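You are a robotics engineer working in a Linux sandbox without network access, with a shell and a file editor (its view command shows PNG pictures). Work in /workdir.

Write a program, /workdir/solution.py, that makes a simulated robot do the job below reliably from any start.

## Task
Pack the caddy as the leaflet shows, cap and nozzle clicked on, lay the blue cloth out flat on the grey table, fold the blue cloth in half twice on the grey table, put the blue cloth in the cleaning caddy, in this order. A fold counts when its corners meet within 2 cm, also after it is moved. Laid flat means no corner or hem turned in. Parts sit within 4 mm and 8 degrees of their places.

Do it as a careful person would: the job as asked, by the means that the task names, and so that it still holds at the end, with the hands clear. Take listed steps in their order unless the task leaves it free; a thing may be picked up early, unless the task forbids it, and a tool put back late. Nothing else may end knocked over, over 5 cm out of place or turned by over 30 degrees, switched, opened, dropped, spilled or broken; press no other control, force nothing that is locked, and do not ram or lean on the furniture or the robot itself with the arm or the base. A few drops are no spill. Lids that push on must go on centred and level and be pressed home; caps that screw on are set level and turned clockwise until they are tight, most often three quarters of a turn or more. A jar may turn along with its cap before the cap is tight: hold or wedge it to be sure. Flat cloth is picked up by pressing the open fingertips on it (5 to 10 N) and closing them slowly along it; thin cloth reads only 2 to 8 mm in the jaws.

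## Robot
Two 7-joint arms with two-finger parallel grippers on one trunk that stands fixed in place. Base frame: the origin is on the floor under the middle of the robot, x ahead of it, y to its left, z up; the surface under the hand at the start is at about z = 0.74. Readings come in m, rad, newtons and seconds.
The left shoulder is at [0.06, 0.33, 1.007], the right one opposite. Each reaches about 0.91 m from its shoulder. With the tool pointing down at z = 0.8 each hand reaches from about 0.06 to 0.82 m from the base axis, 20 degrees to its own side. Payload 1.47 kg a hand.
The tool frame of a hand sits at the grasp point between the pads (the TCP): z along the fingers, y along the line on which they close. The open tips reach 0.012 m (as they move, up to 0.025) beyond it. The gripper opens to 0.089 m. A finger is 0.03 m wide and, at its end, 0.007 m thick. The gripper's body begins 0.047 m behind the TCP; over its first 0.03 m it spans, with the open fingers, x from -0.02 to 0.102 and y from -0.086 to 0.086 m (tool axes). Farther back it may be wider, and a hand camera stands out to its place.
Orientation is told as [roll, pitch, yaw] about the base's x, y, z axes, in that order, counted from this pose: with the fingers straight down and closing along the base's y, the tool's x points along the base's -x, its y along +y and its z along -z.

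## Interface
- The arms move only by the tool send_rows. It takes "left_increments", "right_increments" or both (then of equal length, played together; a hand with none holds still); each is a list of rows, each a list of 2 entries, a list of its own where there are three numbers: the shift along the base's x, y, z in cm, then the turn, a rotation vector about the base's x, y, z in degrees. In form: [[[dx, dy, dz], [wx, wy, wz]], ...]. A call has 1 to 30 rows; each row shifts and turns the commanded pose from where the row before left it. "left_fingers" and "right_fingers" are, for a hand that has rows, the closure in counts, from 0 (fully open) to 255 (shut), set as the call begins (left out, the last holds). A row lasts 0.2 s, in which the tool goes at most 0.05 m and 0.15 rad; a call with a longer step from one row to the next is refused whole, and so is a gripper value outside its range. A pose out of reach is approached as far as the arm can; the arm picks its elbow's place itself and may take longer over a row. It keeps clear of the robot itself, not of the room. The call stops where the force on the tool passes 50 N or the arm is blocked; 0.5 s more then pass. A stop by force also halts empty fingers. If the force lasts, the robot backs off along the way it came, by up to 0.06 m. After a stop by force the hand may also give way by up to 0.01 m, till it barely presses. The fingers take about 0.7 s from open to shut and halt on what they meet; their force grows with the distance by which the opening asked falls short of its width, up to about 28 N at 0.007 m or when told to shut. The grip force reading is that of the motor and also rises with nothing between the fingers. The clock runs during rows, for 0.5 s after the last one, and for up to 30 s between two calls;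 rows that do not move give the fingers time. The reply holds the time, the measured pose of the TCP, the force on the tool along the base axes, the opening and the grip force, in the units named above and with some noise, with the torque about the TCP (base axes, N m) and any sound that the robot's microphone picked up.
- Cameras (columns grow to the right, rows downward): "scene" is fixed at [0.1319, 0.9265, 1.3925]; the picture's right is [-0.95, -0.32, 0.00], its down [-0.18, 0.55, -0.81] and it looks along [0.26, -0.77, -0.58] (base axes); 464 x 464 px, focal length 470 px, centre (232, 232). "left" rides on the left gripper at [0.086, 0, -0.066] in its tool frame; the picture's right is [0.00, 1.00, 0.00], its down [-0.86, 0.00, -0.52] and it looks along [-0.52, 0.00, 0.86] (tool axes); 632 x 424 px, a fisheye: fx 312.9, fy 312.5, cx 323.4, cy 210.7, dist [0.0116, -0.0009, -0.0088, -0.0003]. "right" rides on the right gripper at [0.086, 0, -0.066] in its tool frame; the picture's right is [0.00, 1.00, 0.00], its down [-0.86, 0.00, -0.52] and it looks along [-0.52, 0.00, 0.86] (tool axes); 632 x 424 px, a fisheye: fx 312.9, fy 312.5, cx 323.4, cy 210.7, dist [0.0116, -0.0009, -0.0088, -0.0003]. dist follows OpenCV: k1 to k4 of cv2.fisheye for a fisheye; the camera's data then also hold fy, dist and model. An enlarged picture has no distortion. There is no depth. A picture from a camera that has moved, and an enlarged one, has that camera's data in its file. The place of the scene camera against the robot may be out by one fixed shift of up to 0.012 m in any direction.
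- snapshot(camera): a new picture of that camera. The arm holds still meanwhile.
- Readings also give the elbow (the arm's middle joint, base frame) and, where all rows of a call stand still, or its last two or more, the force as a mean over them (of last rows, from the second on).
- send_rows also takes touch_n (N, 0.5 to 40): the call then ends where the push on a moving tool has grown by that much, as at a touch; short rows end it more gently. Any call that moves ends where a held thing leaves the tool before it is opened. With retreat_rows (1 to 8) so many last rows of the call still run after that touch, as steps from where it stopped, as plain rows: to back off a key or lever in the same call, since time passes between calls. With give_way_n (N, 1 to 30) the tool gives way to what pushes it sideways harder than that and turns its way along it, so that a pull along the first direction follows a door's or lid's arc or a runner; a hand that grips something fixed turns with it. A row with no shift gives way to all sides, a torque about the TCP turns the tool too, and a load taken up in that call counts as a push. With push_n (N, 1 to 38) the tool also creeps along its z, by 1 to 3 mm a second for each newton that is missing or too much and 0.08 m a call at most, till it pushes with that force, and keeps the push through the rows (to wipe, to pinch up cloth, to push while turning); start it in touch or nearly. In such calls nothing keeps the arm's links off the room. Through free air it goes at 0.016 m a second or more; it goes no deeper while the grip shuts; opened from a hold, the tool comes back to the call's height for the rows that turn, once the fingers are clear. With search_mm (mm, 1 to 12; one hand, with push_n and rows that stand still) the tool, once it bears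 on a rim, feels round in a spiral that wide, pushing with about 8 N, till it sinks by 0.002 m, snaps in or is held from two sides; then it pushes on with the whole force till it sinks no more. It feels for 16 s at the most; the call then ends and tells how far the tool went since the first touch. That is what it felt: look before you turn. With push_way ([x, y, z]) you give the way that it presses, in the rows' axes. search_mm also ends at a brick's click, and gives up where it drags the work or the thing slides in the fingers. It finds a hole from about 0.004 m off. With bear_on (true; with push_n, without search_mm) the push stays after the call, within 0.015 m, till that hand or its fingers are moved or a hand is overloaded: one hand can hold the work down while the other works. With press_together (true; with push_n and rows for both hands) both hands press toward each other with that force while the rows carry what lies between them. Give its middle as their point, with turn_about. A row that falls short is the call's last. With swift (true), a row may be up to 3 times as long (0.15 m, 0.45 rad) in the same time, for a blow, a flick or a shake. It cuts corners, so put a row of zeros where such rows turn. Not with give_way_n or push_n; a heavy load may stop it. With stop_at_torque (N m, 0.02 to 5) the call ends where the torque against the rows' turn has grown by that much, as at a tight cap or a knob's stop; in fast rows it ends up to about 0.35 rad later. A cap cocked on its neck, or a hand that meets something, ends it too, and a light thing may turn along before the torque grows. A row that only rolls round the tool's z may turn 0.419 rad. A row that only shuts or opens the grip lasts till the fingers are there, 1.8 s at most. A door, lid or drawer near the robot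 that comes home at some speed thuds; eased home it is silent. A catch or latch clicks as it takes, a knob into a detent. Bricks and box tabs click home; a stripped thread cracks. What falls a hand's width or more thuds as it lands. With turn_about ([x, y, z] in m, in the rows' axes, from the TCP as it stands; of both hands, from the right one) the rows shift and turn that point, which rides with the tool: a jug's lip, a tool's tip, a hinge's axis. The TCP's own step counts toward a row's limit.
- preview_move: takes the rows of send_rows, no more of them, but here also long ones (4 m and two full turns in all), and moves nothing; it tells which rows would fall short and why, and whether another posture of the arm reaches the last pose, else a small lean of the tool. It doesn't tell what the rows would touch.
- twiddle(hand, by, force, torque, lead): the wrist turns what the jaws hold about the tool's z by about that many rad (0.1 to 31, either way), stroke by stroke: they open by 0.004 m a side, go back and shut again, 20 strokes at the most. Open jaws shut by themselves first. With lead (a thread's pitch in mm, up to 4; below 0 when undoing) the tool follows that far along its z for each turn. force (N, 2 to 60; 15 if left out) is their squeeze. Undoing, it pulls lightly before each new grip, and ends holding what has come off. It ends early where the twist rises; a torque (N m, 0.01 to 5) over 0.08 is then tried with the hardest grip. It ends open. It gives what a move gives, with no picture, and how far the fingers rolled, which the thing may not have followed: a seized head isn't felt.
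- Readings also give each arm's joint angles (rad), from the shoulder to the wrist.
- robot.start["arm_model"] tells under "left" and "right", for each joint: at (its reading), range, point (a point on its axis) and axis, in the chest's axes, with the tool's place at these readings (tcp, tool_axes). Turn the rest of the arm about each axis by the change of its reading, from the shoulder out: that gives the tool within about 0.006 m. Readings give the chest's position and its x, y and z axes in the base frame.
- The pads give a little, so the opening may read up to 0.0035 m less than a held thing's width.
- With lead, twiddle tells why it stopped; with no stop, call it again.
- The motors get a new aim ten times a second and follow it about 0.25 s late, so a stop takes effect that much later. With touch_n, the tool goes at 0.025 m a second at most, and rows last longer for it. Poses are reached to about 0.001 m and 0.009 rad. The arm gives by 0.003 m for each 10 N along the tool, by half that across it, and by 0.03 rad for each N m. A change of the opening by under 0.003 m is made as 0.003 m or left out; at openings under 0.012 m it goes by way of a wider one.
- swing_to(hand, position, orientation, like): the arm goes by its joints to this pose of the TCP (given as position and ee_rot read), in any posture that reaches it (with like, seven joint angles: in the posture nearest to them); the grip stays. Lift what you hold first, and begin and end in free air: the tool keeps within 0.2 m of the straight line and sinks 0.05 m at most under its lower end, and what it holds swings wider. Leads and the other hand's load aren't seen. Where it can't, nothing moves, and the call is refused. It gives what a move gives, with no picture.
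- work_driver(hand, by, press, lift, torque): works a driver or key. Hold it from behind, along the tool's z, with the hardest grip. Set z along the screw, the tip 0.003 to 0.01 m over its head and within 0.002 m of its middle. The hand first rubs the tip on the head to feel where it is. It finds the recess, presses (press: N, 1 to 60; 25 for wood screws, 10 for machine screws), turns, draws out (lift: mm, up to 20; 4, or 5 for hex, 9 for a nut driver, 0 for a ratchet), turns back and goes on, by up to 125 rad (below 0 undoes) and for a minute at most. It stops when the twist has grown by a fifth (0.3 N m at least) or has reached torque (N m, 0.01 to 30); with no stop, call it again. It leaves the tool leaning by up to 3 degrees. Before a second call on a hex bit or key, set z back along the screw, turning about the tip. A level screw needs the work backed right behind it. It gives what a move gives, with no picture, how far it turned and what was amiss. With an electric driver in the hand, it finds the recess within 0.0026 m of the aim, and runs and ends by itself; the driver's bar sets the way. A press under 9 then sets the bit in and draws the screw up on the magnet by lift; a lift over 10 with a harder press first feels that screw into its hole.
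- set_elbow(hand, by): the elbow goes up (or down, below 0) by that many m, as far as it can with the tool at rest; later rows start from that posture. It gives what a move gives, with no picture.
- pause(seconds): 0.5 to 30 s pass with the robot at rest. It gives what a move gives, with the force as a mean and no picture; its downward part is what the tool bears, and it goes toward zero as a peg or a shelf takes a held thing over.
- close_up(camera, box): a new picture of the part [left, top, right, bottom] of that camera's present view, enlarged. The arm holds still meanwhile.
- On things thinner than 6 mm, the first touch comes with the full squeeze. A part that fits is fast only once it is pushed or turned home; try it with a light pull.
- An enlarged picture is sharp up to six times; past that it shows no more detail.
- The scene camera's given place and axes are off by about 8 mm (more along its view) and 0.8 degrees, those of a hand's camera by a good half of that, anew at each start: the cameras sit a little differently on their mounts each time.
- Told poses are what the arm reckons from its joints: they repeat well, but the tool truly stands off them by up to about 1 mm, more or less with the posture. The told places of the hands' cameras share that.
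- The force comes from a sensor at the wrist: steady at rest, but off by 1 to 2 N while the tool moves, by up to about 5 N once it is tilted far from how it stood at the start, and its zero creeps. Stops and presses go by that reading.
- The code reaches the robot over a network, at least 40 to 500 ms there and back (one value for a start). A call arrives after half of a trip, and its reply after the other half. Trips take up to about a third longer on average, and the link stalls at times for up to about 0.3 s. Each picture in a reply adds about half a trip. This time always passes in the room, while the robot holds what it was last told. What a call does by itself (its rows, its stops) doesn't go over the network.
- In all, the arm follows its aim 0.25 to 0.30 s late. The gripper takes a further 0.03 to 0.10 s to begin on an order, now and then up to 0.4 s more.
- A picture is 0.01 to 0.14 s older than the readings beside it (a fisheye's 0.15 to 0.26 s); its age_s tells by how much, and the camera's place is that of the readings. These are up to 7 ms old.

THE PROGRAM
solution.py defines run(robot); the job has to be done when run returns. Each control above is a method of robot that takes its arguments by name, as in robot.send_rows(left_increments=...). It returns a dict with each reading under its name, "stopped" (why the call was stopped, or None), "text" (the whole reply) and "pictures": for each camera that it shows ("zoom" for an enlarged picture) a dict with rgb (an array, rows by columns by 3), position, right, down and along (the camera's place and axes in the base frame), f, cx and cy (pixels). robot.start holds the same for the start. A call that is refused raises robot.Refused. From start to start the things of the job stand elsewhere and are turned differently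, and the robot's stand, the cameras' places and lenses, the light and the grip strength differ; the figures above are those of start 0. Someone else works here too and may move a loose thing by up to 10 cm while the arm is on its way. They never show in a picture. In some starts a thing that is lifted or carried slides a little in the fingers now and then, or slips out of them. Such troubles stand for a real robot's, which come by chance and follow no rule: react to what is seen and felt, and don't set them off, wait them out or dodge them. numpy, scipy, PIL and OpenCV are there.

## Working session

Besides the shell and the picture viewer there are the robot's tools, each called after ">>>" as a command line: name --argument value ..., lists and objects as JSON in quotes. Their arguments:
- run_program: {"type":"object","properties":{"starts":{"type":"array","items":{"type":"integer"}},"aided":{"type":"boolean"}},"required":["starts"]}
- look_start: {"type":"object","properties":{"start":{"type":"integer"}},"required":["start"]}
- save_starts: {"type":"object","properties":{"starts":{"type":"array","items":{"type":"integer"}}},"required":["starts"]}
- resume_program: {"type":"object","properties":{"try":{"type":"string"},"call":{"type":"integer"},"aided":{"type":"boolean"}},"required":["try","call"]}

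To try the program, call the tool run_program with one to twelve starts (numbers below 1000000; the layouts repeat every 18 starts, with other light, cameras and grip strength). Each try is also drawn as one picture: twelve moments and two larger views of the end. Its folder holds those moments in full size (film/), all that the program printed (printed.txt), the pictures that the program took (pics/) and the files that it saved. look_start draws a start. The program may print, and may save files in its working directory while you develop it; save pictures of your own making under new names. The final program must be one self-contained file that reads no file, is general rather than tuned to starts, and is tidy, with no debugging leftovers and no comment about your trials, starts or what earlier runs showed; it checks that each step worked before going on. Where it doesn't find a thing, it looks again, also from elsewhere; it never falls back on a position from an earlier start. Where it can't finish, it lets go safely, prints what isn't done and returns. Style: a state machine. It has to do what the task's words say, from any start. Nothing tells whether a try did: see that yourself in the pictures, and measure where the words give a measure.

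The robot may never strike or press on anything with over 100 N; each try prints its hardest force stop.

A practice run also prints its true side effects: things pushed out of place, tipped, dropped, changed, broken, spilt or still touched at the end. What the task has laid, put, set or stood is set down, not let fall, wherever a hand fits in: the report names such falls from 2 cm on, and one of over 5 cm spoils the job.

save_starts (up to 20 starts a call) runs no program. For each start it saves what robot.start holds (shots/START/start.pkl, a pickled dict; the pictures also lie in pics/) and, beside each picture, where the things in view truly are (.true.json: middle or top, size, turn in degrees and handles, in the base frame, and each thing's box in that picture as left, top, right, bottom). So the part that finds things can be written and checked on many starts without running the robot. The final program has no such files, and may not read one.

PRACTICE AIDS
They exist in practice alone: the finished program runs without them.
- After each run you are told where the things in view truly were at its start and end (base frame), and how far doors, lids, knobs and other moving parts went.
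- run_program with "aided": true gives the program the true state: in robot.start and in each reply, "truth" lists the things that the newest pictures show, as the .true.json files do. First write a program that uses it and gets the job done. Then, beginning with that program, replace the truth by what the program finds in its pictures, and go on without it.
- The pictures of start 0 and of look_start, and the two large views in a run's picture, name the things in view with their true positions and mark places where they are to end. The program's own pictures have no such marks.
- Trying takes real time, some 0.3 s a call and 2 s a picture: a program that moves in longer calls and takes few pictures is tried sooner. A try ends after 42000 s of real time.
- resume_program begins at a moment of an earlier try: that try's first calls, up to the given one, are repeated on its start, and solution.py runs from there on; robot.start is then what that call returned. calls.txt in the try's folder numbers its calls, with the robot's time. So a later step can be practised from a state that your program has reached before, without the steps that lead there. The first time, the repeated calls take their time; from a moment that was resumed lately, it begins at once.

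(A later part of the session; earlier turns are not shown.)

>>> run_program --starts '[72,73,74,75,77,78,80,82,84,86,88,89]' --aided true

```text
start 72: the program ran to its end; ended at 388 s after 192 calls; force stops 0; side effects: none; picture: runs/048_start72/film.png
truly, at the start (base frame, m): cleaning caddy middle [0.472, -0.429, 0.755], turned 90.0 degrees; screen spray middle [0.522, 0.172, 0.758], turned -156.0 degrees; keyboard brush middle [0.402, 0.252, 0.802], turned -66.0 degrees; air blower middle [0.544, 0.315, 0.805], turned 124.0 degrees; spray cap middle [0.347, 0.208, 0.773], turned 173.0 degrees; blower nozzle middle [0.436, 0.308, 0.764], turned -93.0 degrees; blue cloth middle [0.446, -0.007, 0.761], its own corners [[0.474, 0.104, 0.741], [0.386, -0.002, 0.741], [0.39, -0.12, 0.741], [0.54, 0.032, 0.744]], 24% lying open; grey table top [0.595, -0.085, 0.74], turned 90.0 degrees; cleaning caddy top [0.508, -0.429, 0.745], turned 90.0 degrees; parts board middle [0.402, 0.252, 0.753], turned -66.0 degrees
truly, at the end (base frame, m): cleaning caddy middle [0.472, -0.429, 0.755], turned 90.0 degrees; screen spray middle [0.353, -0.513, 0.798], turned 180.0 degrees; keyboard brush middle [0.355, -0.429, 0.802], turned -50.0 degrees; air blower middle [0.356, -0.344, 0.792], turned 93.0 degrees; spray cap middle [0.353, -0.513, 0.843], turned 35.0 degrees; blower nozzle middle [0.356, -0.344, 0.853], turned 29.0 degrees; blue cloth middle [0.518, -0.447, 0.749], its own corners [[0.602, -0.536, 0.746], [0.591, -0.533, 0.753], [0.592, -0.531, 0.754], [0.605, -0.53, 0.746]], 27% lying open; grey table top [0.595, -0.085, 0.74], turned 90.0 degrees; cleaning caddy top [0.508, -0.429, 0.745], turned 90.0 degrees; blue plug middle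 [0.482, -0.879, 0.746], turned 0.0 degrees
truly, parts that move: cardboard file low inner wall turns from 90 (shut) to 0 (open) degrees: -0 at the start, -0 to -0 on the way, -0 at the end
5 packed 5 done t=388 open 0.27 top 27 SPREAD xy 14 3d 15 [[4, -4, 0], [-7, -1, 7]

start 73: the program ran to its end; ended at 588 s after 271 calls; force stops 0; side effects: none; picture: runs/048_start73/film.png
truly, at the start (base frame, m): cleaning caddy middle [0.453, -0.323, 0.755], turned -135.0 degrees; screen spray middle [0.612, 0.462, 0.759], turned 4.0 degrees; keyboard brush middle [0.486, 0.341, 0.802], turned -87.0 degrees; air blower middle [0.639, 0.314, 0.805], turned 128.0 degrees; spray cap middle [0.362, 0.298, 0.773], turned -163.0 degrees; blower nozzle middle [0.346, 0.393, 0.746], turned 98.0 degrees; blue cloth middle [0.441, 0.025, 0.761], its own corners [[0.445, 0.136, 0.741], [0.406, 0.023, 0.741], [0.403, -0.119, 0.741], [0.537, 0.071, 0.742]], 24% lying open; grey table top [0.595, 0.015, 0.74], turned 90.0 degrees; cleaning caddy top [0.427, -0.297, 0.745], turned -135.0 degrees; parts board middle [0.486, 0.341, 0.753], turned -87.0 degrees; caddy leaflet middle [0.837, 0.023, 0.873], turned -87.0 degrees
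truly, at the end (base frame, m): cleaning caddy middle [0.453, -0.323, 0.755], turned -135.0 degrees; screen spray middle [0.596, -0.347, 0.798], turned 102.0 degrees; keyboard brush middle [0.537, -0.407, 0.802], turned -101.0 degrees; air blower middle [0.477, -0.467, 0.792], turned -124.0 degrees; spray cap middle [0.596, -0.347, 0.843], turned 139.0 degrees; blower nozzle middle [0.477, -0.467, 0.853], turned 61.0 degrees; blue cloth middle [0.402, -0.284, 0.749], its own corners [[0.298, -0.266, 0.772], [0.299, -0.267, 0.772], [0.296, -0.271, 0.775], [0.3, -0.265, 0.766]], 26% lying open; grey table top [0.595, 0.015, 0.74], turned 90.0 degrees; cleaning caddy top [0.428, -0.297, 0.745], turned -135.0 degrees; blue plug middle [0.482, -0.779, 0.746], turned 0.0 degrees; blue plug middle [0.534, -0.787, 0.746], turned 0.0 degrees
5 packed 5 done t=588 open 0.26 top 35 SPREAD xy 7 3d 11 [[0, 1, 6], [1, 0, 6], [-

start 74: the program ran to its end; ended at 606 s after 224 calls; force stops 0; side effects: none; picture: runs/048_start74/film.png
truly, at the start (base frame, m): cleaning caddy middle [0.472, -0.366, 0.755], turned 159.0 degrees; screen spray middle [0.449, 0.275, 0.811], turned -51.0 degrees; keyboard brush middle [0.394, 0.294, 0.802], turned -82.0 degrees; air blower middle [0.515, 0.429, 0.766], turned -172.0 degrees; spray cap middle [0.215, 0.195, 0.755], turned 109.0 degrees; blower nozzle middle [0.335, 0.322, 0.764], turned 75.0 degrees; blue cloth middle [0.444, -0.023, 0.762], its own corners [[0.472, 0.076, 0.741], [0.383, -0.019, 0.741], [0.402, -0.145, 0.741], [0.524, 0.034, 0.741]], 24% lying open; grey table top [0.595, -0.085, 0.74], turned 90.0 degrees; cleaning caddy top [0.485, -0.333, 0.745], turned 159.0 degrees; parts board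 middle [0.394, 0.294, 0.753], turned -82.0 degrees; teal t-shirt middle [0.813, -0.485, 0.776], its own corners (two of the hem, then the upper outer ends) [[0.734, -0.49, 0.745], [0.806, -0.482, 0.745], [0.863, -0.584, 0.745], [0.758, -0.409, 0.745]], the middle of its top edge [0.897, -0.508, 0.749], 20% lying open
truly, at the end (base frame, m): cleaning caddy middle [0.473, -0.367, 0.755], turned 159.0 degrees; screen spray middle [0.511, -0.507, 0.798], turned -110.0 degrees; keyboard brush middle [0.431, -0.477, 0.802], turned -142.0 degrees; air blower middle [0.352, -0.446, 0.792], turned 21.0 degrees; spray cap middle [0.511, -0.507, 0.843], turned -108.0 degrees; blower nozzle middle [0.352, -0.448, 0.854], turned 62.0 degrees; blue cloth middle [0.504, -0.319, 0.748], its own corners [[0.62, -0.285, 0.748], [0.616, -0.288, 0.758], [0.61, -0.281, 0.762], [0.616, -0.284, 0.746]], 27% lying open; grey table top [0.595, -0.085, 0.74], turned 90.0 degrees; cleaning caddy top [0.486, -0.333, 0.745], turned 159.0 degrees; blue plug middle [0.482, -0.879, 0.746], turned 0.0 degrees
5 packed 5 done t=606 open 0.27 top 22 SPREAD xy 10 3d 17 [[4, -1, 2], [0, -4, 12]

start 75: the program ran to its end; ended at 660 s after 260 calls; force stops 0; side effects: none; picture: runs/048_start75/film.png
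truly, at the start (base frame, m): cleaning caddy middle [0.467, -0.447, 0.755], turned 127.0 degrees; screen spray middle [0.473, 0.212, 0.811], turned 85.0 degrees; keyboard brush middle [0.42, 0.249, 0.802], turned -102.0 degrees; air blower middle [0.56, 0.236, 0.805], turned -67.0 degrees; spray cap middle [0.302, 0.248, 0.773], turned 34.0 degrees; blower nozzle middle [0.343, 0.19, 0.746], turned -178.0 degrees; blue cloth middle [0.359, -0.024, 0.76], its own corners [[0.404, 0.068, 0.741], [0.307, 0.009, 0.741], [0.276, -0.134, 0.741], [0.471, -0.032, 0.741]], 25% lying open; grey table top [0.595, -0.085, 0.74], turned 90.0 degrees; cleaning caddy top [0.496, -0.425, 0.745], turned 127.0 degrees; parts board middle [0.42, 0.249, 0.753], turned -102.0 degrees
truly, at the end (base frame, m): cleaning caddy middle [0.467, -0.447, 0.755], turned 127.0 degrees; screen spray middle [0.422, -0.584, 0.798], turned -2.0 degrees; keyboard brush middle [0.373, -0.517, 0.802], turned -137.0 degrees; air blower middle [0.323, -0.449, 0.792], turned -171.0 degrees; spray cap middle [0.422, -0.584, 0.843], turned -64.0 degrees; blower nozzle middle [0.323, -0.449, 0.853], turned 0.0 degrees; blue cloth middle [0.497, -0.414, 0.757], its own corners [[0.624, -0.466, 0.761], [0.612, -0.473, 0.754], [0.625, -0.434, 0.77], [0.473, -0.361, 0.746]], 24% lying open; grey table top [0.595, -0.085, 0.74], turned 90.0 degrees; cleaning caddy top [0.496, -0.425, 0.745], turned 127.0 degrees; blue plug middle [0.482, -0.879, 0.746], turned 0.0 degrees
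truly, parts that move: light switch rocker turns from -7 (shut) to 7 (open) degrees: 7 at the start, 7 to 7 on the way, 7 at the end
5 packed 5 done t=660 open 0.24 top 61 C [[624, -466, 21], [612, -473, 14], [625,

start 77: the program ran to its end; ended at 392 s after 182 calls; force stops 0; side effects: none; picture: runs/048_start77/film.png
truly, at the start (base frame, m): cleaning caddy middle [0.417, -0.348, 0.755], turned 25.0 degrees; screen spray middle [0.561, 0.254, 0.758], turned -175.0 degrees; keyboard brush middle [0.393, 0.349, 0.802], turned -86.0 degrees; air blower middle [0.533, 0.464, 0.766], turned -2.0 degrees; spray cap middle [0.336, 0.379, 0.773], turned 66.0 degrees; blower nozzle middle [0.205, 0.307, 0.746], turned -29.0 degrees; blue cloth middle [0.45, 0.09, 0.759], its own corners [[0.491, 0.197, 0.741], [0.421, 0.1, 0.741], [0.368, -0.042, 0.741], [0.555, 0.11, 0.742]], 26% lying open; grey table top [0.595, 0.015, 0.74], turned 90.0 degrees; cleaning caddy top [0.432, -0.381, 0.745], turned 25.0 degrees; parts board middle [0.393, 0.349, 0.753], turned -86.0 degrees
truly, at the end (base frame, m): cleaning caddy middle [0.418, -0.35, 0.755], turned 23.0 degrees; screen spray middle [0.294, -0.274, 0.798], turned 105.0 degrees; keyboard brush middle [0.371, -0.241, 0.802], turned -115.0 degrees; air blower middle [0.45, -0.208, 0.792], turned 120.0 degrees; spray cap middle [0.294, -0.274, 0.843], turned 20.0 degrees; blower nozzle middle [0.45, -0.208, 0.853], turned -165.0 degrees; blue cloth middle [0.447, -0.405, 0.749], its own corners [[0.556, -0.453, 0.75], [0.558, -0.445, 0.754], [0.558, -0.44, 0.756], [0.555, -0.448, 0.746]], 27% lying open; grey table top [0.595, 0.015, 0.74], turned 90.0 degrees; cleaning caddy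 top [0.432, -0.383, 0.745], turned 23.0 degrees; blue plug middle [0.482, -0.779, 0.746], turned 0.0 degrees; blue plug middle [0.534, -0.787, 0.746], turned 0.0 degrees; parts board middle [0.393, 0.349, 0.753], turned -86.0 degrees
5 packed 5 done t=392 open 0.27 top 23 SPREAD xy 13 3d 14 [[-1, -7, 4], [1, 2, 8],

start 78: the program ran to its end; ended at 601 s after 275 calls; force stops 0; side effects: none; picture: runs/048_start78/film.png
truly, at the start (base frame, m): cleaning caddy middle [0.459, -0.435, 0.755], turned -161.0 degrees; screen spray middle [0.577, 0.344, 0.811], turned 51.0 degrees; keyboard brush middle [0.483, 0.288, 0.802], turned -76.0 degrees; air blower middle [0.633, 0.223, 0.766], turned -168.0 degrees; spray cap middle [0.352, 0.328, 0.754], turned -169.0 degrees; blower nozzle middle [0.532, 0.311, 0.764], turned 124.0 degrees; blue cloth middle [0.413, -0.066, 0.761], its own corners [[0.434, 0.034, 0.741], [0.351, -0.059, 0.741], [0.374, -0.185, 0.741], [0.496, -0.016, 0.741]], 25% lying open; grey table top [0.595, -0.085, 0.74], turned 90.0 degrees; cleaning caddy top [0.447, -0.401, 0.745], turned -161.0 degrees; parts board middle [0.483, 0.288, 0.753], turned -76.0 degrees
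truly, at the end (base frame, m): cleaning caddy middle [0.46, -0.433, 0.755], turned -161.0 degrees; screen spray middle [0.579, -0.518, 0.798], turned -39.0 degrees; keyboard brush middle [0.498, -0.545, 0.802], turned -122.0 degrees; air blower middle [0.417, -0.571, 0.792], turned -2.0 degrees; spray cap middle [0.579, -0.518, 0.843], turned 85.0 degrees; blower nozzle middle [0.417, -0.572, 0.853], turned -3.0 degrees; blue cloth middle [0.497, -0.373, 0.767], its own corners [[0.489, -0.419, 0.746], [0.35, -0.318, 0.754], [0.338, -0.325, 0.788], [0.608, -0.396, 0.745]], 24% lying open; grey table top [0.595, -0.085, 0.74], turned 90.0 degrees; cleaning caddy top [0.448, -0.399, 0.745], turned -161.0 degrees; parts board middle [0.483, 0.288, 0.753], turned -76.0 degrees
truly, parts that move: cardboard file low wall top turns from 90 (shut) to 0 (open) degrees: -0 at the start, -0 to -0 on the way, -0 at the end; cardboard file low inner wall turns from 90 (shut) to 0 (open) degrees: -0 at the start, -0 to -0 on the way, -0 at the end
GIVEUP the cloth doesn't lie within the caddy's tray
5 packed 4 done t=601 open 0.24 top 74 C [[489, -419, 6], [350, -318, 14], [338, -

start 80: the program ran to its end; ended at 473 s after 222 calls; force stops 0; side effects: none; picture: runs/048_start80/film.png
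truly, at the start (base frame, m): cleaning caddy middle [0.445, -0.357, 0.755], turned -143.0 degrees; screen spray middle [0.314, 0.271, 0.811], turned -145.0 degrees; keyboard brush middle [0.392, 0.246, 0.802], turned -106.0 degrees; air blower middle [0.61, 0.161, 0.766], turned 86.0 degrees; spray cap middle [0.421, 0.339, 0.755], turned -103.0 degrees; blower nozzle middle [0.265, 0.3, 0.764], turned 166.0 degrees; blue cloth middle [0.444, -0.012, 0.759], its own corners [[0.477, 0.078, 0.741], [0.372, 0.005, 0.741], [0.369, -0.109, 0.741], [0.568, 0.027, 0.746]], 28% lying open; grey table top [0.595, -0.085, 0.74], turned 90.0 degrees; cleaning caddy top [0.423, -0.328, 0.745], turned -143.0 degrees; parts board middle [0.392, 0.246, 0.753], turned -106.0 degrees
truly, at the end (base frame, m): cleaning caddy middle [0.445, -0.357, 0.755], turned -143.0 degrees; screen spray middle [0.585, -0.399, 0.798], turned 141.0 degrees; keyboard brush middle [0.517, -0.45, 0.802], turned -166.0 degrees; air blower middle [0.45, -0.502, 0.792], turned 2.0 degrees; spray cap middle [0.585, -0.399, 0.843], turned -102.0 degrees; blower nozzle middle [0.45, -0.502, 0.853], turned -77.0 degrees; blue cloth middle [0.406, -0.312, 0.749], its own corners [[0.29, -0.287, 0.752], [0.287, -0.297, 0.755], [0.289, -0.3, 0.756], [0.291, -0.289, 0.746]], 27% lying open; grey table top [0.595, -0.085, 0.74], turned 90.0 degrees; cleaning caddy top [0.423, -0.328, 0.745], turned -143.0 degrees
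truly, parts that move: cardboard file first side turns from 90 (shut) to 0 (open) degrees: -0 at the start, -0 to -0 on the way, -0 at the end; cardboard file first side tall ear turns from 90 (shut) to 0 (open) degrees: 0 at the start, 0 to 0 on the way, 0 at the end; cardboard file second side tall ear turns from 90 (shut) to 0 (open) degrees: 0 at the start, 0 to 0 on the way, 0 at the end; cardboard file second side turns from 90 (shut) to 0 (open) degrees: -0 at the start, -0 to -0 on the way, -0 at the end; cardboard file tall outer wall turns from 90 (shut) to 0 (open) degrees: 0 at the start, 0 to 0 on the way, 0 at the end; cardboard file low inner wall turns from 90 (shut) to 0 (open) degrees: -0 at the start, -0 to -0 on the way, -0 at the end; cardboard file low wall top turns from 90 (shut) to 0 (open) degrees: -0 at the start, -0 to -0 on the way, -0 at the end; cardboard file low outer wall turns from 90 (shut) to 0 (open) degrees: 0 at the start, 0 to 0 on the way, 0 at the end
5 packed 5 done t=472 open 0.27 top 20 SPREAD xy 13 3d 15 [[1, 6, 6], [-2, -4, 9],

start 82: the program ran to its end; ended at 523 s after 228 calls; force stops 0; side effects: none; picture: runs/048_start82/film.png
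truly, at the start (base frame, m): cleaning caddy middle [0.448, -0.497, 0.755], turned 4.0 degrees; screen spray middle [0.3, 0.389, 0.758], turned -108.0 degrees; keyboard brush middle [0.518, 0.302, 0.802], turned -108.0 degrees; air blower middle [0.626, 0.145, 0.766], turned 155.0 degrees; spray cap middle [0.469, 0.416, 0.755], turned 111.0 degrees; blower nozzle middle [0.536, 0.235, 0.746], turned 39.0 degrees; blue cloth middle [0.441, 0.042, 0.761], its own corners [[0.474, 0.15, 0.741], [0.4, 0.071, 0.741], [0.377, -0.086, 0.741], [0.559, 0.046, 0.745]], 24% lying open; grey table top [0.595, -0.085, 0.74], turned 90.0 degrees; cleaning caddy top [0.45, -0.533, 0.745], turned 4.0 degrees; parts board middle [0.518, 0.302, 0.753], turned -108.0 degrees; teal t-shirt middle [0.813, -0.485, 0.776], its own corners (two of the hem, then the upper outer ends) [[0.734, -0.49, 0.745], [0.806, -0.482, 0.745], [0.863, -0.584, 0.745], [0.758, -0.409, 0.745]], the middle of its top edge [0.897, -0.508, 0.749], 20% lying open; returns basket middle [0.81, -0.495, 0.76], turned -90.0 degrees; caddy leaflet middle [0.882, -0.06, 0.873], turned -90.0 degrees
truly, at the end (base frame, m): cleaning caddy middle [0.445, -0.499, 0.755], turned 4.0 degrees; screen spray middle [0.351, -0.388, 0.798], turned 66.0 degrees; keyboard brush middle [0.435, -0.382, 0.802], turned -135.0 degrees; air blower middle [0.521, -0.375, 0.792], turned 105.0 degrees; spray cap middle [0.351, -0.388, 0.843], turned 55.0 degrees; blower nozzle middle [0.521, -0.375, 0.853], turned 73.0 degrees; blue cloth middle [0.465, -0.553, 0.749], its own corners [[0.541, -0.641, 0.759], [0.544, -0.64, 0.76], [0.547, -0.634, 0.757], [0.542, -0.641, 0.746]], 26% lying open; grey table top [0.595, -0.085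, 0.74], turned 90.0 degrees; cleaning caddy top [0.448, -0.535, 0.745], turned 4.0 degrees; blue plug middle [0.482, -0.879, 0.746], turned 0.0 degrees
truly, parts that move: cardboard file low wall top turns from 90 (shut) to 0 (open) degrees: -0 at the start, -0 to -0 on the way, -0 at the end; cardboard file low inner wall turns from 90 (shut) to 0 (open) degrees: -0 at the start, -0 to -0 on the way, -0 at the end
5 packed 5 done t=523 open 0.26 top 23 SPREAD xy 9 3d 14 [[-3, -2, 13], [0, -1, 14

start 84: the program ran to its end; ended at 505 s after 223 calls; force stops 0; side effects: none; picture: runs/048_start84/film.png
truly, at the start (base frame, m): cleaning caddy middle [0.446, -0.427, 0.755], turned 46.0 degrees; screen spray middle [0.567, 0.428, 0.759], turned 169.0 degrees; keyboard brush middle [0.512, 0.303, 0.802], turned -100.0 degrees; air blower middle [0.731, 0.195, 0.766], turned 20.0 degrees; spray cap middle [0.648, 0.318, 0.773], turned -69.0 degrees; blower nozzle middle [0.424, 0.265, 0.746], turned -140.0 degrees; blue cloth middle [0.493, -0.031, 0.763], its own corners [[0.51, 0.071, 0.741], [0.452, -0.034, 0.741], [0.469, -0.177, 0.741], [0.566, 0.043, 0.747]], 26% lying open; grey table top [0.595, -0.085, 0.74], turned 90.0 degrees; cleaning caddy top [0.472, -0.452, 0.745], turned 46.0 degrees; parts board middle [0.512, 0.303, 0.753], turned -100.0 degrees; teal t-shirt middle [0.813, -0.486, 0.776], its own corners (two of the hem, then the upper outer ends) [[0.734, -0.49, 0.745], [0.806, -0.482, 0.745], [0.862, -0.584, 0.745], [0.758, -0.409, 0.745]], the middle of its top edge [0.897, -0.509, 0.749], 20% lying open; returns basket middle [0.81, -0.495, 0.76], turned -90.0 degrees; caddy leaflet middle [0.843, -0.081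, 0.873], turned -97.0 degrees
truly, at the end (base frame, m): cleaning caddy middle [0.446, -0.427, 0.755], turned 46.0 degrees; screen spray middle [0.302, -0.407, 0.798], turned -37.0 degrees; keyboard brush middle [0.361, -0.347, 0.802], turned -146.0 degrees; air blower middle [0.419, -0.284, 0.792], turned -81.0 degrees; spray cap middle [0.302, -0.407, 0.843], turned -159.0 degrees; blower nozzle middle [0.419, -0.284, 0.853], turned 57.0 degrees; blue cloth middle [0.492, -0.465, 0.748], its own corners [[0.611, -0.468, 0.748], [0.61, -0.465, 0.759], [0.607, -0.46, 0.761], [0.609, -0.464, 0.746]], 26% lying open; grey table top [0.595, -0.085, 0.74], turned 90.0 degrees; cleaning caddy top [0.472, -0.452, 0.745], turned 46.0 degrees; blue plug middle [0.482, -0.88, 0.746], turned 0.0 degrees
truly, parts that move: cardboard file low inner wall turns from 90 (shut) to 0 (open) degrees: -0 at the start, -0 to -0 on the way, -0 at the end; cardboard file low wall top turns from 90 (shut) to 0 (open) degrees: -0 at the start, -0 to -0 on the way, -0 at the end
5 packed 5 done t=505 open 0.26 top 21 SPREAD xy 8 3d 15 [[2, -4, 2], [1, -1, 13],

start 86: the program ran to its end; ended at 488 s after 216 calls; force stops 0; side effects: none; picture: runs/048_start86/film.png
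truly, at the start (base frame, m): cleaning caddy middle [0.457, -0.304, 0.755], turned 121.0 degrees; screen spray middle [0.438, 0.257, 0.758], turned 174.0 degrees; keyboard brush middle [0.421, 0.372, 0.802], turned -98.0 degrees; air blower middle [0.562, 0.317, 0.805], turned -147.0 degrees; spray cap middle [0.478, 0.438, 0.754], turned 126.0 degrees; blower nozzle middle [0.553, 0.422, 0.746], turned 152.0 degrees; blue cloth middle [0.391, 0.142, 0.757], its own corners [[0.431, 0.231, 0.741], [0.338, 0.173, 0.741], [0.301, 0.052, 0.741], [0.519, 0.174, 0.744]], 29% lying open; grey table top [0.595, 0.015, 0.74], turned 90.0 degrees; cleaning caddy top [0.488, -0.285, 0.745], turned 121.0 degrees; parts board middle [0.421, 0.372, 0.753], turned -98.0 degrees
truly, at the end (base frame, m): cleaning caddy middle [0.456, -0.304, 0.755], turned 121.0 degrees; screen spray middle [0.399, -0.438, 0.798], turned 179.0 degrees; keyboard brush middle [0.355, -0.365, 0.802], turned -142.0 degrees; air blower middle [0.311, -0.292, 0.792], turned 155.0 degrees; spray cap middle [0.399, -0.438, 0.843], turned 145.0 degrees; blower nozzle middle [0.311, -0.292, 0.853], turned -90.0 degrees; blue cloth middle [0.51, -0.29, 0.749], its own corners [[0.625, -0.332, 0.752], [0.617, -0.328, 0.752], [0.616, -0.325, 0.761], [0.624, -0.327, 0.746]], 26% lying open; grey table top [0.595, 0.015, 0.74], turned 90.0 degrees; cleaning caddy top [0.487, -0.286, 0.745], turned 121.0 degrees; blue plug middle [0.482, -0.779, 0.746], turned 0.0 degrees; parts board middle [0.422, 0.372, 0.753], turned -98.0 degrees; blue plug middle [0.534, -0.787, 0.746], turned 0.0 degrees
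truly, parts that move: cardboard file low inner wall turns from 90 (shut) to 0 (open) degrees: -0 at the start, -0 to -0 on the way, -0 at the end
5 packed 5 done t=488 open 0.26 top 30 SPREAD xy 11 3d 17 [[4, -4, 6], [-4, 0, 6],

start 88: the program ran to its end; ended at 519 s after 217 calls; force stops 0; side effects: none; picture: runs/048_start88/film.png
truly, at the start (base frame, m): cleaning caddy middle [0.447, -0.447, 0.755], turned 39.0 degrees; screen spray middle [0.449, 0.298, 0.811], turned -95.0 degrees; keyboard brush middle [0.387, 0.304, 0.802], turned -95.0 degrees; air blower middle [0.243, 0.428, 0.766], turned -8.0 degrees; spray cap middle [0.255, 0.278, 0.773], turned 152.0 degrees; blower nozzle middle [0.344, 0.345, 0.764], turned 89.0 degrees; blue cloth middle [0.454, -0.088, 0.761], its own corners [[0.472, 0.016, 0.741], [0.422, -0.083, 0.741], [0.406, -0.22, 0.741], [0.557, -0.029, 0.742]], 27% lying open; grey table top [0.595, -0.085, 0.74], turned 90.0 degrees; cleaning caddy top [0.469, -0.475, 0.745], turned 39.0 degrees; parts board middle [0.387, 0.304, 0.753], turned -95.0 degrees; caddy leaflet middle [0.842, -0.104, 0.873], turned -94.0 degrees
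truly, at the end (base frame, m): cleaning caddy middle [0.446, -0.448, 0.755], turned 39.0 degrees; screen spray middle [0.305, -0.409, 0.798], turned -75.0 degrees; keyboard brush middle [0.373, -0.356, 0.802], turned -129.0 degrees; air blower middle [0.438, -0.302, 0.792], turned 132.0 degrees; spray cap middle [0.305, -0.409, 0.843], turned 63.0 degrees; blower nozzle middle [0.438, -0.302, 0.853], turned 13.0 degrees; blue cloth middle [0.486, -0.493, 0.749], its own corners [[0.605, -0.511, 0.751], [0.602, -0.507, 0.757], [0.601, -0.503, 0.758], [0.603, -0.512, 0.747]], 26% lying open; grey table top [0.595, -0.085, 0.74], turned 90.0 degrees; cleaning caddy top [0.468, -0.476, 0.745], turned 39.0 degrees; blue plug middle [0.482, -0.879, 0.746], turned 0.0 degrees
5 packed 5 done t=519 open 0.26 top 21 SPREAD xy 9 3d 14 [[2, -3, 4], [-1, 1, 10],

start 89: the program ran to its end; ended at 413 s after 190 calls; force stops 0; side effects: none; picture: runs/048_start89/film.png
truly, at the start (base frame, m): cleaning caddy middle [0.434, -0.47, 0.755], turned 94.0 degrees; screen spray middle [0.387, 0.134, 0.758], turned -3.0 degrees; keyboard brush middle [0.375, 0.266, 0.802], turned -92.0 degrees; air blower middle [0.486, 0.373, 0.766], turned 166.0 degrees; spray cap middle [0.472, 0.245, 0.773], turned 160.0 degrees; blower nozzle middle [0.396, 0.301, 0.764], turned -120.0 degrees; blue cloth middle [0.444, -0.077, 0.762], its own corners [[0.463, 0.032, 0.741], [0.378, -0.064, 0.741], [0.397, -0.206, 0.741], [0.536, -0.008, 0.742]], 27% lying open; grey table top [0.595, -0.085, 0.74], turned 90.0 degrees; cleaning caddy top [0.47, -0.467, 0.745], turned 94.0 degrees; parts board middle [0.375, 0.266, 0.753], turned -92.0 degrees
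truly, at the end (base frame, m): cleaning caddy middle [0.433, -0.47, 0.755], turned 93.0 degrees; screen spray middle [0.32, -0.561, 0.798], turned -106.0 degrees; keyboard brush middle [0.315, -0.476, 0.802], turned -15.0 degrees; air blower middle [0.311, -0.392, 0.792], turned -63.0 degrees; spray cap middle [0.32, -0.561, 0.843], turned 70.0 degrees; blower nozzle middle [0.311, -0.392, 0.853], turned 56.0 degrees; blue cloth middle [0.481, -0.485, 0.748], its own corners [[0.566, -0.57, 0.747], [0.568, -0.569, 0.752], [0.568, -0.565, 0.76], [0.557, -0.572, 0.746]], 25% lying open; grey table top [0.595, -0.085, 0.74], turned 90.0 degrees; cleaning caddy top [0.469, -0.468, 0.745], turned 93.0 degrees; blue plug middle [0.482, -0.879, 0.746], turned 0.0 degrees
truly, parts that move: cardboard file low inner wall turns from 90 (shut) to 0 (open) degrees: -0 at the start, -0 to -0 on the way, -0 at the end
5 packed 5 done t=413 open 0.25 top 20 SPREAD xy 13 3d 19 [[1, -1, 1], [3, 0, 6],
```

```bash
cd /workdir; python t/sq.py 048; for s in 75 78; do echo == $s; sed -n '/CHECK_SECOND_FOLD/,$p' runs/048_start$s/log.txt | cut -c1-250 | tail -32; done
```

```text
72(L0) | t226 fc P+ flat.97 F1 h c1(7,19) F2 c2(14/14) edge take(14/15) stow end(14/15) t382
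73(L1) | t321 fc P+ draw_clear fc P+ draw_clear fc W+ flat.97 F1 h c1(6,5) F2 c2(7/13) edge leave_edge c2(7/13) edge leave_edge c2(6/13) edge take(7/12) stow end(7/11) t581
74(L2) noz.press1 | t383 fc P+ flat.97 F1 h c1(7,7) F2 c2(10/18) edge take(10/18) stow end(10/17) t596
75(L3) | t326 fc P+ flat.86 fc P+ flat.84 fc W+ flat.86 fc W- flat.99 F1 h c1(7,16) F2 c2(?) edge take(?) stow end(?) t650
77(L5) noz.find_2 | t236 fc W+ flat.98 F1 h c1(10,7) F2 c2(10/14) edge take(10/13) stow end(13/14) t386
78(L6) noz.press1 | t395 fc P+ flat.96 fc W- flat.99 F1 h c1(5,29) F2 c2(42/46) edge take(41/45) stow end(?) GIVEUP the cloth doesn't lie within the caddy' t594
80(L8) | t291 fc widen_gap fc W+ flat.98 F1 h c1(5,5) F2 c2(6/13) edge take(4/14) stow end(13/15) t466
82(L10) noz.find_2 noz.make_1 | t332 fc W+ flat.98 F1 h c1(5,6) F2 c2(7/11) edge take(6/13) stow end(9/14) t516
84(L12) noz.find_2 noz.make_1 | t320 fc P+ flat.97 F1 h c1(6,6) F2 c2(6/12) edge take(6/13) stow end(8/15) t498
86(L14) | t303 fc W+ flat.97 F1 h c1(9,7) F2 c2(8/17) edge take(6/15) stow end(11/17) t480
88(L16) | t317 fc W+ draw_clear fc W+ flat.98 F1 h c1(3,5) F2 c2(7/14) edge take(5/14) stow end(9/14) t512
89(L17) | t253 fc W+ flat.97 F1 h c1(17,7) F2 c2(21/22) edge take(22/24) stow end(13/19) t406
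== 75
#227 t=576 real=1431 CHECK_SECOND_FOLD gaps 29.9 29.9 apart 247 open 0.28 top 32 C [[270, -11, 1], [271, -4, 2], [272, -29, 9], [477, 79, 11]]
      slab tan True [ 0.4672 -0.4454  0.769 ] 126 0.99
      quad len [181 197 183 179] dents [ 1 10  1  5] tips [ 6  2 11  3] ['--', '--', 'C2[-11   1]', '--'] #230
#230 t=582 real=1440 PUSH_TO_EDGE gaps 88.4 88.7 apart 512 open 0.28 top 32 C [[270, -11, 1], [271, -4, 2], [272, -29, 9], [477, 79, 11]]
      overhang [214 -19] expected [205 -13] tip [-1  4  0] C [[215, 2, 741], [216, 8, 742], [218, -16, 748], [415, 95, 750]] #236
      overhang [185 -12] expected [181 -10] tip [1 2 0] C [[184, 11, 741], [185, 17, 742], [186, -7, 748], [383, 103, 750]] #238
      overhang [181 -11] expected [181 -11] tip [0 0 0] C [[183, 9, 741], [181, 17, 742], [182, -7, 748], [378, 105, 750]] #240
#240 t=605 real=1490 TAKE_FOLDED gaps 88.4 79.9 apart 169 open 0.27 top 33 C [[183, 9, 1], [181, 17, 2], [182, -7, 8], [378, 105, 10]]
      holds [('r', 3.1, 0.837)]
#248 t=620 real=1574 HOIST_FOLDED gaps 88.4 3.1 apart 171 open 0.22 top 104 C [[226, 28, 98], [224, 35, 102], [223, 9, 105], [376, 100, 11]]
#250 t=628 real=1617 STOW_FOLDED gaps 88.4 2.7 apart 337 open 0.11 top 419 C [[312, 29, 412], [313, 37, 414], [312, 10, 419], [301, 23, 91]]
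      stow way -8 own [-1. -1.] cam 81 ease 0.30
      holds [('r', 2.7, 1.1502)]
      confirm True 0.73 [ 0.4646 -0.4473  0.769 ] [0.467, -0.447, 0.755]
#255 t=645 real=1710 CHECK_STOWED gaps 88.4 34.7 apart 835 open 0.24 top 61 C [[624, -466, 21], [612, -473, 14], [625, -434, 30], [473, -361, 6]]
#257 t=650 real=1716 FINISH gaps 88.4 88.7 apart 759 open 0.24 top 61 C [[624, -466, 21], [612, -473, 14], [625, -434, 30], [473, -361, 6]]
      change_posture right [ 0.2499 -0.6401  1.0198] [-1.03  -0.387  0.007  2.269  0.003  1.26  -0.421]
== 78
#244 t=532 real=1217 CHECK_SECOND_FOLD gaps 30.0 29.6 apart 245 open 0.28 top 33 SPREAD xy 42 3d 46 [[-6, 1, 0], [-3, 4, 2], [-4, -22, 3], [12, 18, 23]] at [228 -12 741]
      slab tan True [ 0.4619 -0.4331  0.769 ] 199 0.99
      quad len [170 200 183 179] dents [1 5 1 6] tips [5 5 6 7] ['--', '--', 'C2[-7 -2]', '--'] #247
#247 t=538 real=1228 PUSH_TO_EDGE gaps 88.4 88.8 apart 488 open 0.28 top 33 SPREAD xy 42 3d 46 [[-6, 1, 0], [-3, 4, 2], [-4, -22, 3], [12, 18, 23]] at [228 -12 741]
      overhang [212 -30] expected [205 -35] tip [  0 -22   0] C [[213, -7, 741], [216, -5, 743], [214, -29, 744], [231, 9, 764]] #253
      overhang [181 -24] expected [181 -28] tip [  0 -17   0] C [[179, 0, 740], [183, 2, 742], [181, -22, 744], [197, 16, 764]] #255
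#255 t=557 real=1266 TAKE_FOLDED gaps 88.4 79.9 apart 166 open 0.26 top 33 SPREAD xy 41 3d 45 [[-6, 1, 0], [-2, 3, 2], [-4, -21, 4], [12, 17, 24]] at [185  -1 740]
      holds [('r', 3.0, 0.8375)]
#263 t=568 real=1330 HOIST_FOLDED gaps 88.4 3.0 apart 163 open 0.23 top 104 SPREAD xy 59 3d 59 [[-9, -2, 0], [-5, -1, 5], [-8, -24, 12], [23, 27, 7]] at [231  20 833]
#265 t=574 real=1361 STOW_FOLDED gaps 88.4 3.0 apart 349 open 0.12 top 419 SPREAD xy 72 3d 92 [[-17, -9, 42], [-6, -5, 49], [-2, -27, 57], [25, 40, 0]] at [ 316   25 1103]
      stow way 153 own [ 1. -1.] cam -116 ease 0.29
      holds [('r', 2.2, 1.1499)]
      confirm True 0.73 [ 0.4598 -0.4354  0.769 ] [0.46, -0.433, 0.755]
#271 t=594 real=1458 CHECK_STOWED gaps 88.4 35.2 apart 680 open 0.24 top 74 C [[489, -419, 6], [350, -318, 14], [338, -325, 48], [608, -396, 5]]
      change_posture right [ 0.3903 -0.4016  1.0197] [-0.251 -0.764 -0.01   2.635  0.099  0.937 -0.307]
GIVEUP the cloth doesn't lie within the caddy's tray
```

```bash
cd /workdir && for s in 75 78; do echo == $s; sed -n '/AFTER_PACKING/,/CHECK_SECOND_FOLD/p' runs/048_start$s/log.txt | grep -v "slab\|holds" | cut -c1-230 | tail -$([ $s = 75 ] && echo 26 || echo 36); done
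```

```text
== 75
#178 t=459 real=1019 CHECK_FLAT gaps 50.7 50.7 apart 339 open 0.86 top 22 C [[669, 133, 1], [316, 116, 1], [331, -236, 1], [540, -172, 1]]
      quad len [365 354 250 369] dents [5 4 1 7] tips [12  8  0 11] ['C0[8 5]', 'C1[-4  3]', 'C2[2 1]', '--'] #181
#181 t=465 real=1029 FIND_CORNERS gaps 88.7 88.7 apart 433 open 0.86 top 22 C [[669, 133, 1], [316, 116, 1], [331, -236, 1], [540, -172, 1]]
      choose take_hem [('l', 'C1[ 1 -1] s0.65', ''), ('r', 'C2[0 2] s0.87', '')] out -180 [460 -30] #186 top 1.58/-1 C1 C2; 1.47/1 C0 --; 1.02/1 C1 C0;
#186 t=470 real=1043 TAKE_HEM gaps 88.7 88.7 apart 299 open 0.86 top 22 C [[669, 133, 1], [316, 116, 1], [331, -236, 1], [540, -172, 1]]
      pinch left C1[ 0 -1] s-0.18 #188
      pinch right C2[0 1] s0.59 #189
#192 t=488 real=1069 HANG_CLOTH gaps 2.4 2.4 apart 311 open 0.85 top 19 C [[648, 140, 1], [332, 113, 2], [347, -232, 1], [537, -169, 1]]
   #194 send_rows STOP stopped in row 1 (right hand): the force on the tool changed by as much as was asked; the commanded pose now l
#194 t=495 real=1119 DRAW_OUT gaps 2.4 2.4 apart 320 open 0.06 top 372 C [[707, 155, 37], [699, 147, 356], [699, -206, 354], [712, -185, 39]]
#196 t=502 real=1168 CHECK_FLAT gaps 50.0 50.3 apart 317 open 0.99 top 11 C [[637, 152, 1], [286, 148, 1], [283, -203, 1], [626, -190, 11]]
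      quad len [353 354 353 353] dents [2 2 6 4] tips [ 4  5  3 10] ['C0[ 1 -1]', 'C1[-1  2]', 'C2[ 0 -1]', 'C3[  9 -12]'] #199
#199 t=507 real=1177 FIRST_FOLD gaps 88.7 88.7 apart 423 open 0.99 top 11 C [[637, 152, 1], [286, 148, 1], [283, -203, 1], [626, -190, 11]]
      strip [0.4699 0.0295 0.74  ] turn 75
      pinch left C1[0 1] s-1.01 #201
      pinch right C2[0 1] s0.57 #202
#206 t=527 real=1242 LAY_HALF gaps 2.7 2.4 apart 299 open 0.09 top 375 C [[236, -82, 38], [259, -70, 360], [591, -162, 356], [575, -145, 40]]
      square C0[ 1 -4] s-0.20 blunt 0 97 C [[269, -4, 8], [309, 105, 83], [641, 17, 81], [604, -88, 1]] #209
      square C3[ 4 -5] s-1.73 blunt 7 97 C [[269, -4, 8], [309, 105, 83], [641, 17, 81], [604, -88, 1]] #210
#210 t=534 real=1295 CLOSE_FIRST_FOLD gaps 2.7 2.4 apart 298 open 0.56 top 97 C [[269, -4, 8], [309, 105, 83], [641, 17, 81], [604, -88, 1]]
#212 t=540 real=1320 CHECK_FIRST_FOLD gaps 50.3 50.3 apart 298 open 0.50 top 20 MISS 7 16 [0 7 1] [ -8 -14   0]
      quad len [182 359 162 358] dents [ 2 11  5  6] tips [ 9 14 12  6] ['--', 'C0[-7  0]', 'C3[ 5 -3]', '--'] #215
#215 t=546 real=1330 SECOND_FOLD gaps 88.4 88.4 apart 484 open 0.50 top 20 MISS 7 16 [0 7 1] [ -8 -14   0]
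#222 t=565 real=1382 CLOSE_SECOND_FOLD gaps 12.2 10.9 apart 124 open 0.47 top 20 MISS 7 17 [1 7 1] [ -4 -17  -1]
      square C0[-4  3] s-1.00 blunt 6 90 C [[270, -10, 2], [272, -3, 3], [353, -43, 73], [508, 57, 1]] #224
#227 t=576 real=1431 CHECK_SECOND_FOLD gaps 29.9 29.9 apart 247 open 0.28 top 32 C [[270, -11, 1], [271, -4, 2], [272, -29, 9], [477, 79, 11]]
== 78
#175 t=395 real=639 AFTER_PACKING gaps 88.8 88.8 apart 1227 open 0.25 top 70 C [[434, 34, 1], [351, -59, 1], [374, -185, 1], [496, -16, 1]]
#175 t=395 real=639 FIND_CORNERS gaps 88.8 88.8 apart 1227 open 0.25 top 70 C [[434, 34, 1], [351, -59, 1], [374, -185, 1], [496, -16, 1]]
      choose take_hem [('r', 'C2[ 2 -1] s0.77', ''), ('l', '-- s0.50', 'P')] out 0 [460   0] #180 top 0.42/1 -- C2; 0.42/1 -- C2; 0.41/1 -- C2;
#180 t=401 real=654 TAKE_HEM gaps 88.8 88.8 apart 299 open 0.25 top 70 C [[434, 34, 1], [351, -59, 1], [374, -185, 1], [496, -16, 1]]
      pinch right C2[ 2 -1] s-0.01 #182
      pinch left -- s-0.20 #188
#191 t=421 real=744 HANG_CLOTH gaps 2.2 2.2 apart 152 open 0.26 top 63 C [[445, 29, 1], [348, -52, 1], [339, -161, 26], [532, -17, 3]]
   #193 send_rows STOP stopped in row 1 (right hand): the force on the tool changed by as much as was asked; the commanded pose now l
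#193 t=428 real=799 DRAW_OUT gaps 2.2 2.2 apart 236 open 0.08 top 369 C [[253, 179, 24], [211, -103, 38], [226, -135, 354], [280, 147, 335]]
#195 t=434 real=839 CHECK_FLAT gaps 50.3 49.6 apart 233 open 0.96 top 34 C [[278, 177, 1], [294, -165, 1], [641, -174, 1], [618, 133, 1]]
      quad len [353 352 351 340] dents [22  4  4  2] tips [23  8  7  4] ['--', 'C0[-6  3]', 'C1[-4 -6]', 'C2[-1 -2]'] #198
#198 t=439 real=848 FIND_CORNERS gaps 88.4 88.8 apart 440 open 0.96 top 34 C [[278, 177, 1], [294, -165, 1], [641, -174, 1], [618, 133, 1]]
      choose take_hem [('l', 'C1[ 0 -2] s0.60', ''), ('r', 'C2[1 0] s0.72', '')] out -180 [470   0] #203 top 1.01/1 C2 C1; 1.00/-1 C1 C2; 0.83/1 C0 --;
#203 t=444 real=862 TAKE_HEM gaps 88.4 88.8 apart 300 open 0.96 top 34 C [[278, 177, 1], [294, -165, 1], [641, -174, 1], [618, 133, 1]]
      pinch left C1[ 0 -1] s-0.30 #205
      pinch right C2[-1  0] s0.08 #206
#209 t=460 real=886 HANG_CLOTH gaps 2.2 2.2 apart 309 open 0.94 top 21 C [[284, 166, 1], [297, -152, 1], [642, -158, 2], [628, 141, 1]]
   #211 send_rows STOP stopped in row 1 (left hand): the force on the tool changed by as much as was asked; the commanded pose now li
#211 t=466 real=930 DRAW_OUT gaps 2.2 2.2 apart 319 open 0.07 top 369 C [[719, 183, 32], [711, 178, 354], [710, -177, 354], [700, -165, 36]]
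#213 t=472 real=967 CHECK_FLAT gaps 50.0 50.0 apart 316 open 0.99 top 18 C [[648, 181, 1], [294, 175, 1], [292, -172, 1], [643, -169, 3]]
      quad len [360 355 339 352] dents [1 8 5 2] tips [ 1 10 15  5] ['C0[-4 -3]', 'C1[-10   0]', 'C2[14 -7]', 'C3[ 2 -4]'] #216
#216 t=476 real=976 FIRST_FOLD gaps 88.8 88.8 apart 440 open 0.99 top 18 C [[648, 181, 1], [294, 175, 1], [292, -172, 1], [643, -169, 3]]
      strip [0.4549 0.0145 0.74  ] turn 75
      pinch left C1[-1  2] s-0.98 #218
      pinch right C2[0 1] s-0.64 #219
#223 t=494 real=1039 LAY_HALF gaps 2.2 2.2 apart 300 open 0.09 top 373 C [[225, -104, 33], [245, -87, 359], [577, -178, 357], [571, -162, 36]]
      square C0[ 1 -3] s0.65 blunt 1 96 C [[253, -14, 1], [295, 91, 82], [625, 3, 81], [593, -103, 1]] #226
      square C3[ 0 -3] s0.09 blunt 3 96 C [[253, -14, 1], [295, 91, 82], [626, 2, 81], [593, -103, 1]] #227
#227 t=499 real=1081 CLOSE_FIRST_FOLD gaps 2.2 2.2 apart 297 open 0.57 top 96 C [[253, -14, 1], [295, 91, 82], [626, 2, 81], [593, -103, 1]]
#229 t=503 real=1103 CHECK_FIRST_FOLD gaps 50.3 50.3 apart 299 open 0.50 top 20 MISS 5 29 [5 2 2] [-18 -23   0]
      quad len [183 353 162 357] dents [ 1  5 10  7] tips [ 9  3 21  3] ['--', 'C0[-2 -2]', 'C3[-3 -8]', '--'] #232
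#232 t=509 real=1113 SECOND_FOLD gaps 88.4 88.8 apart 458 open 0.50 top 20 MISS 5 29 [5 2 2] [-18 -23   0]
#239 t=525 real=1161 CLOSE_SECOND_FOLD gaps 5.2 10.7 apart 124 open 0.45 top 23 MISS 4 27 [4 2 2] [-10 -25   3]
      square C0[-1  1] s0.15 blunt 2 91 MISS 4 32 [4 2 2] [-17 -27   7] #241
#244 t=532 real=1217 CHECK_SECOND_FOLD gaps 30.0 29.6 apart 245 open 0.28 top 33 SPREAD xy 42 3d 46 [[-6, 1, 0], [-3, 4, 2], [-4, -22, 3], [12, 18, 23]] at [228 -12 741]
```

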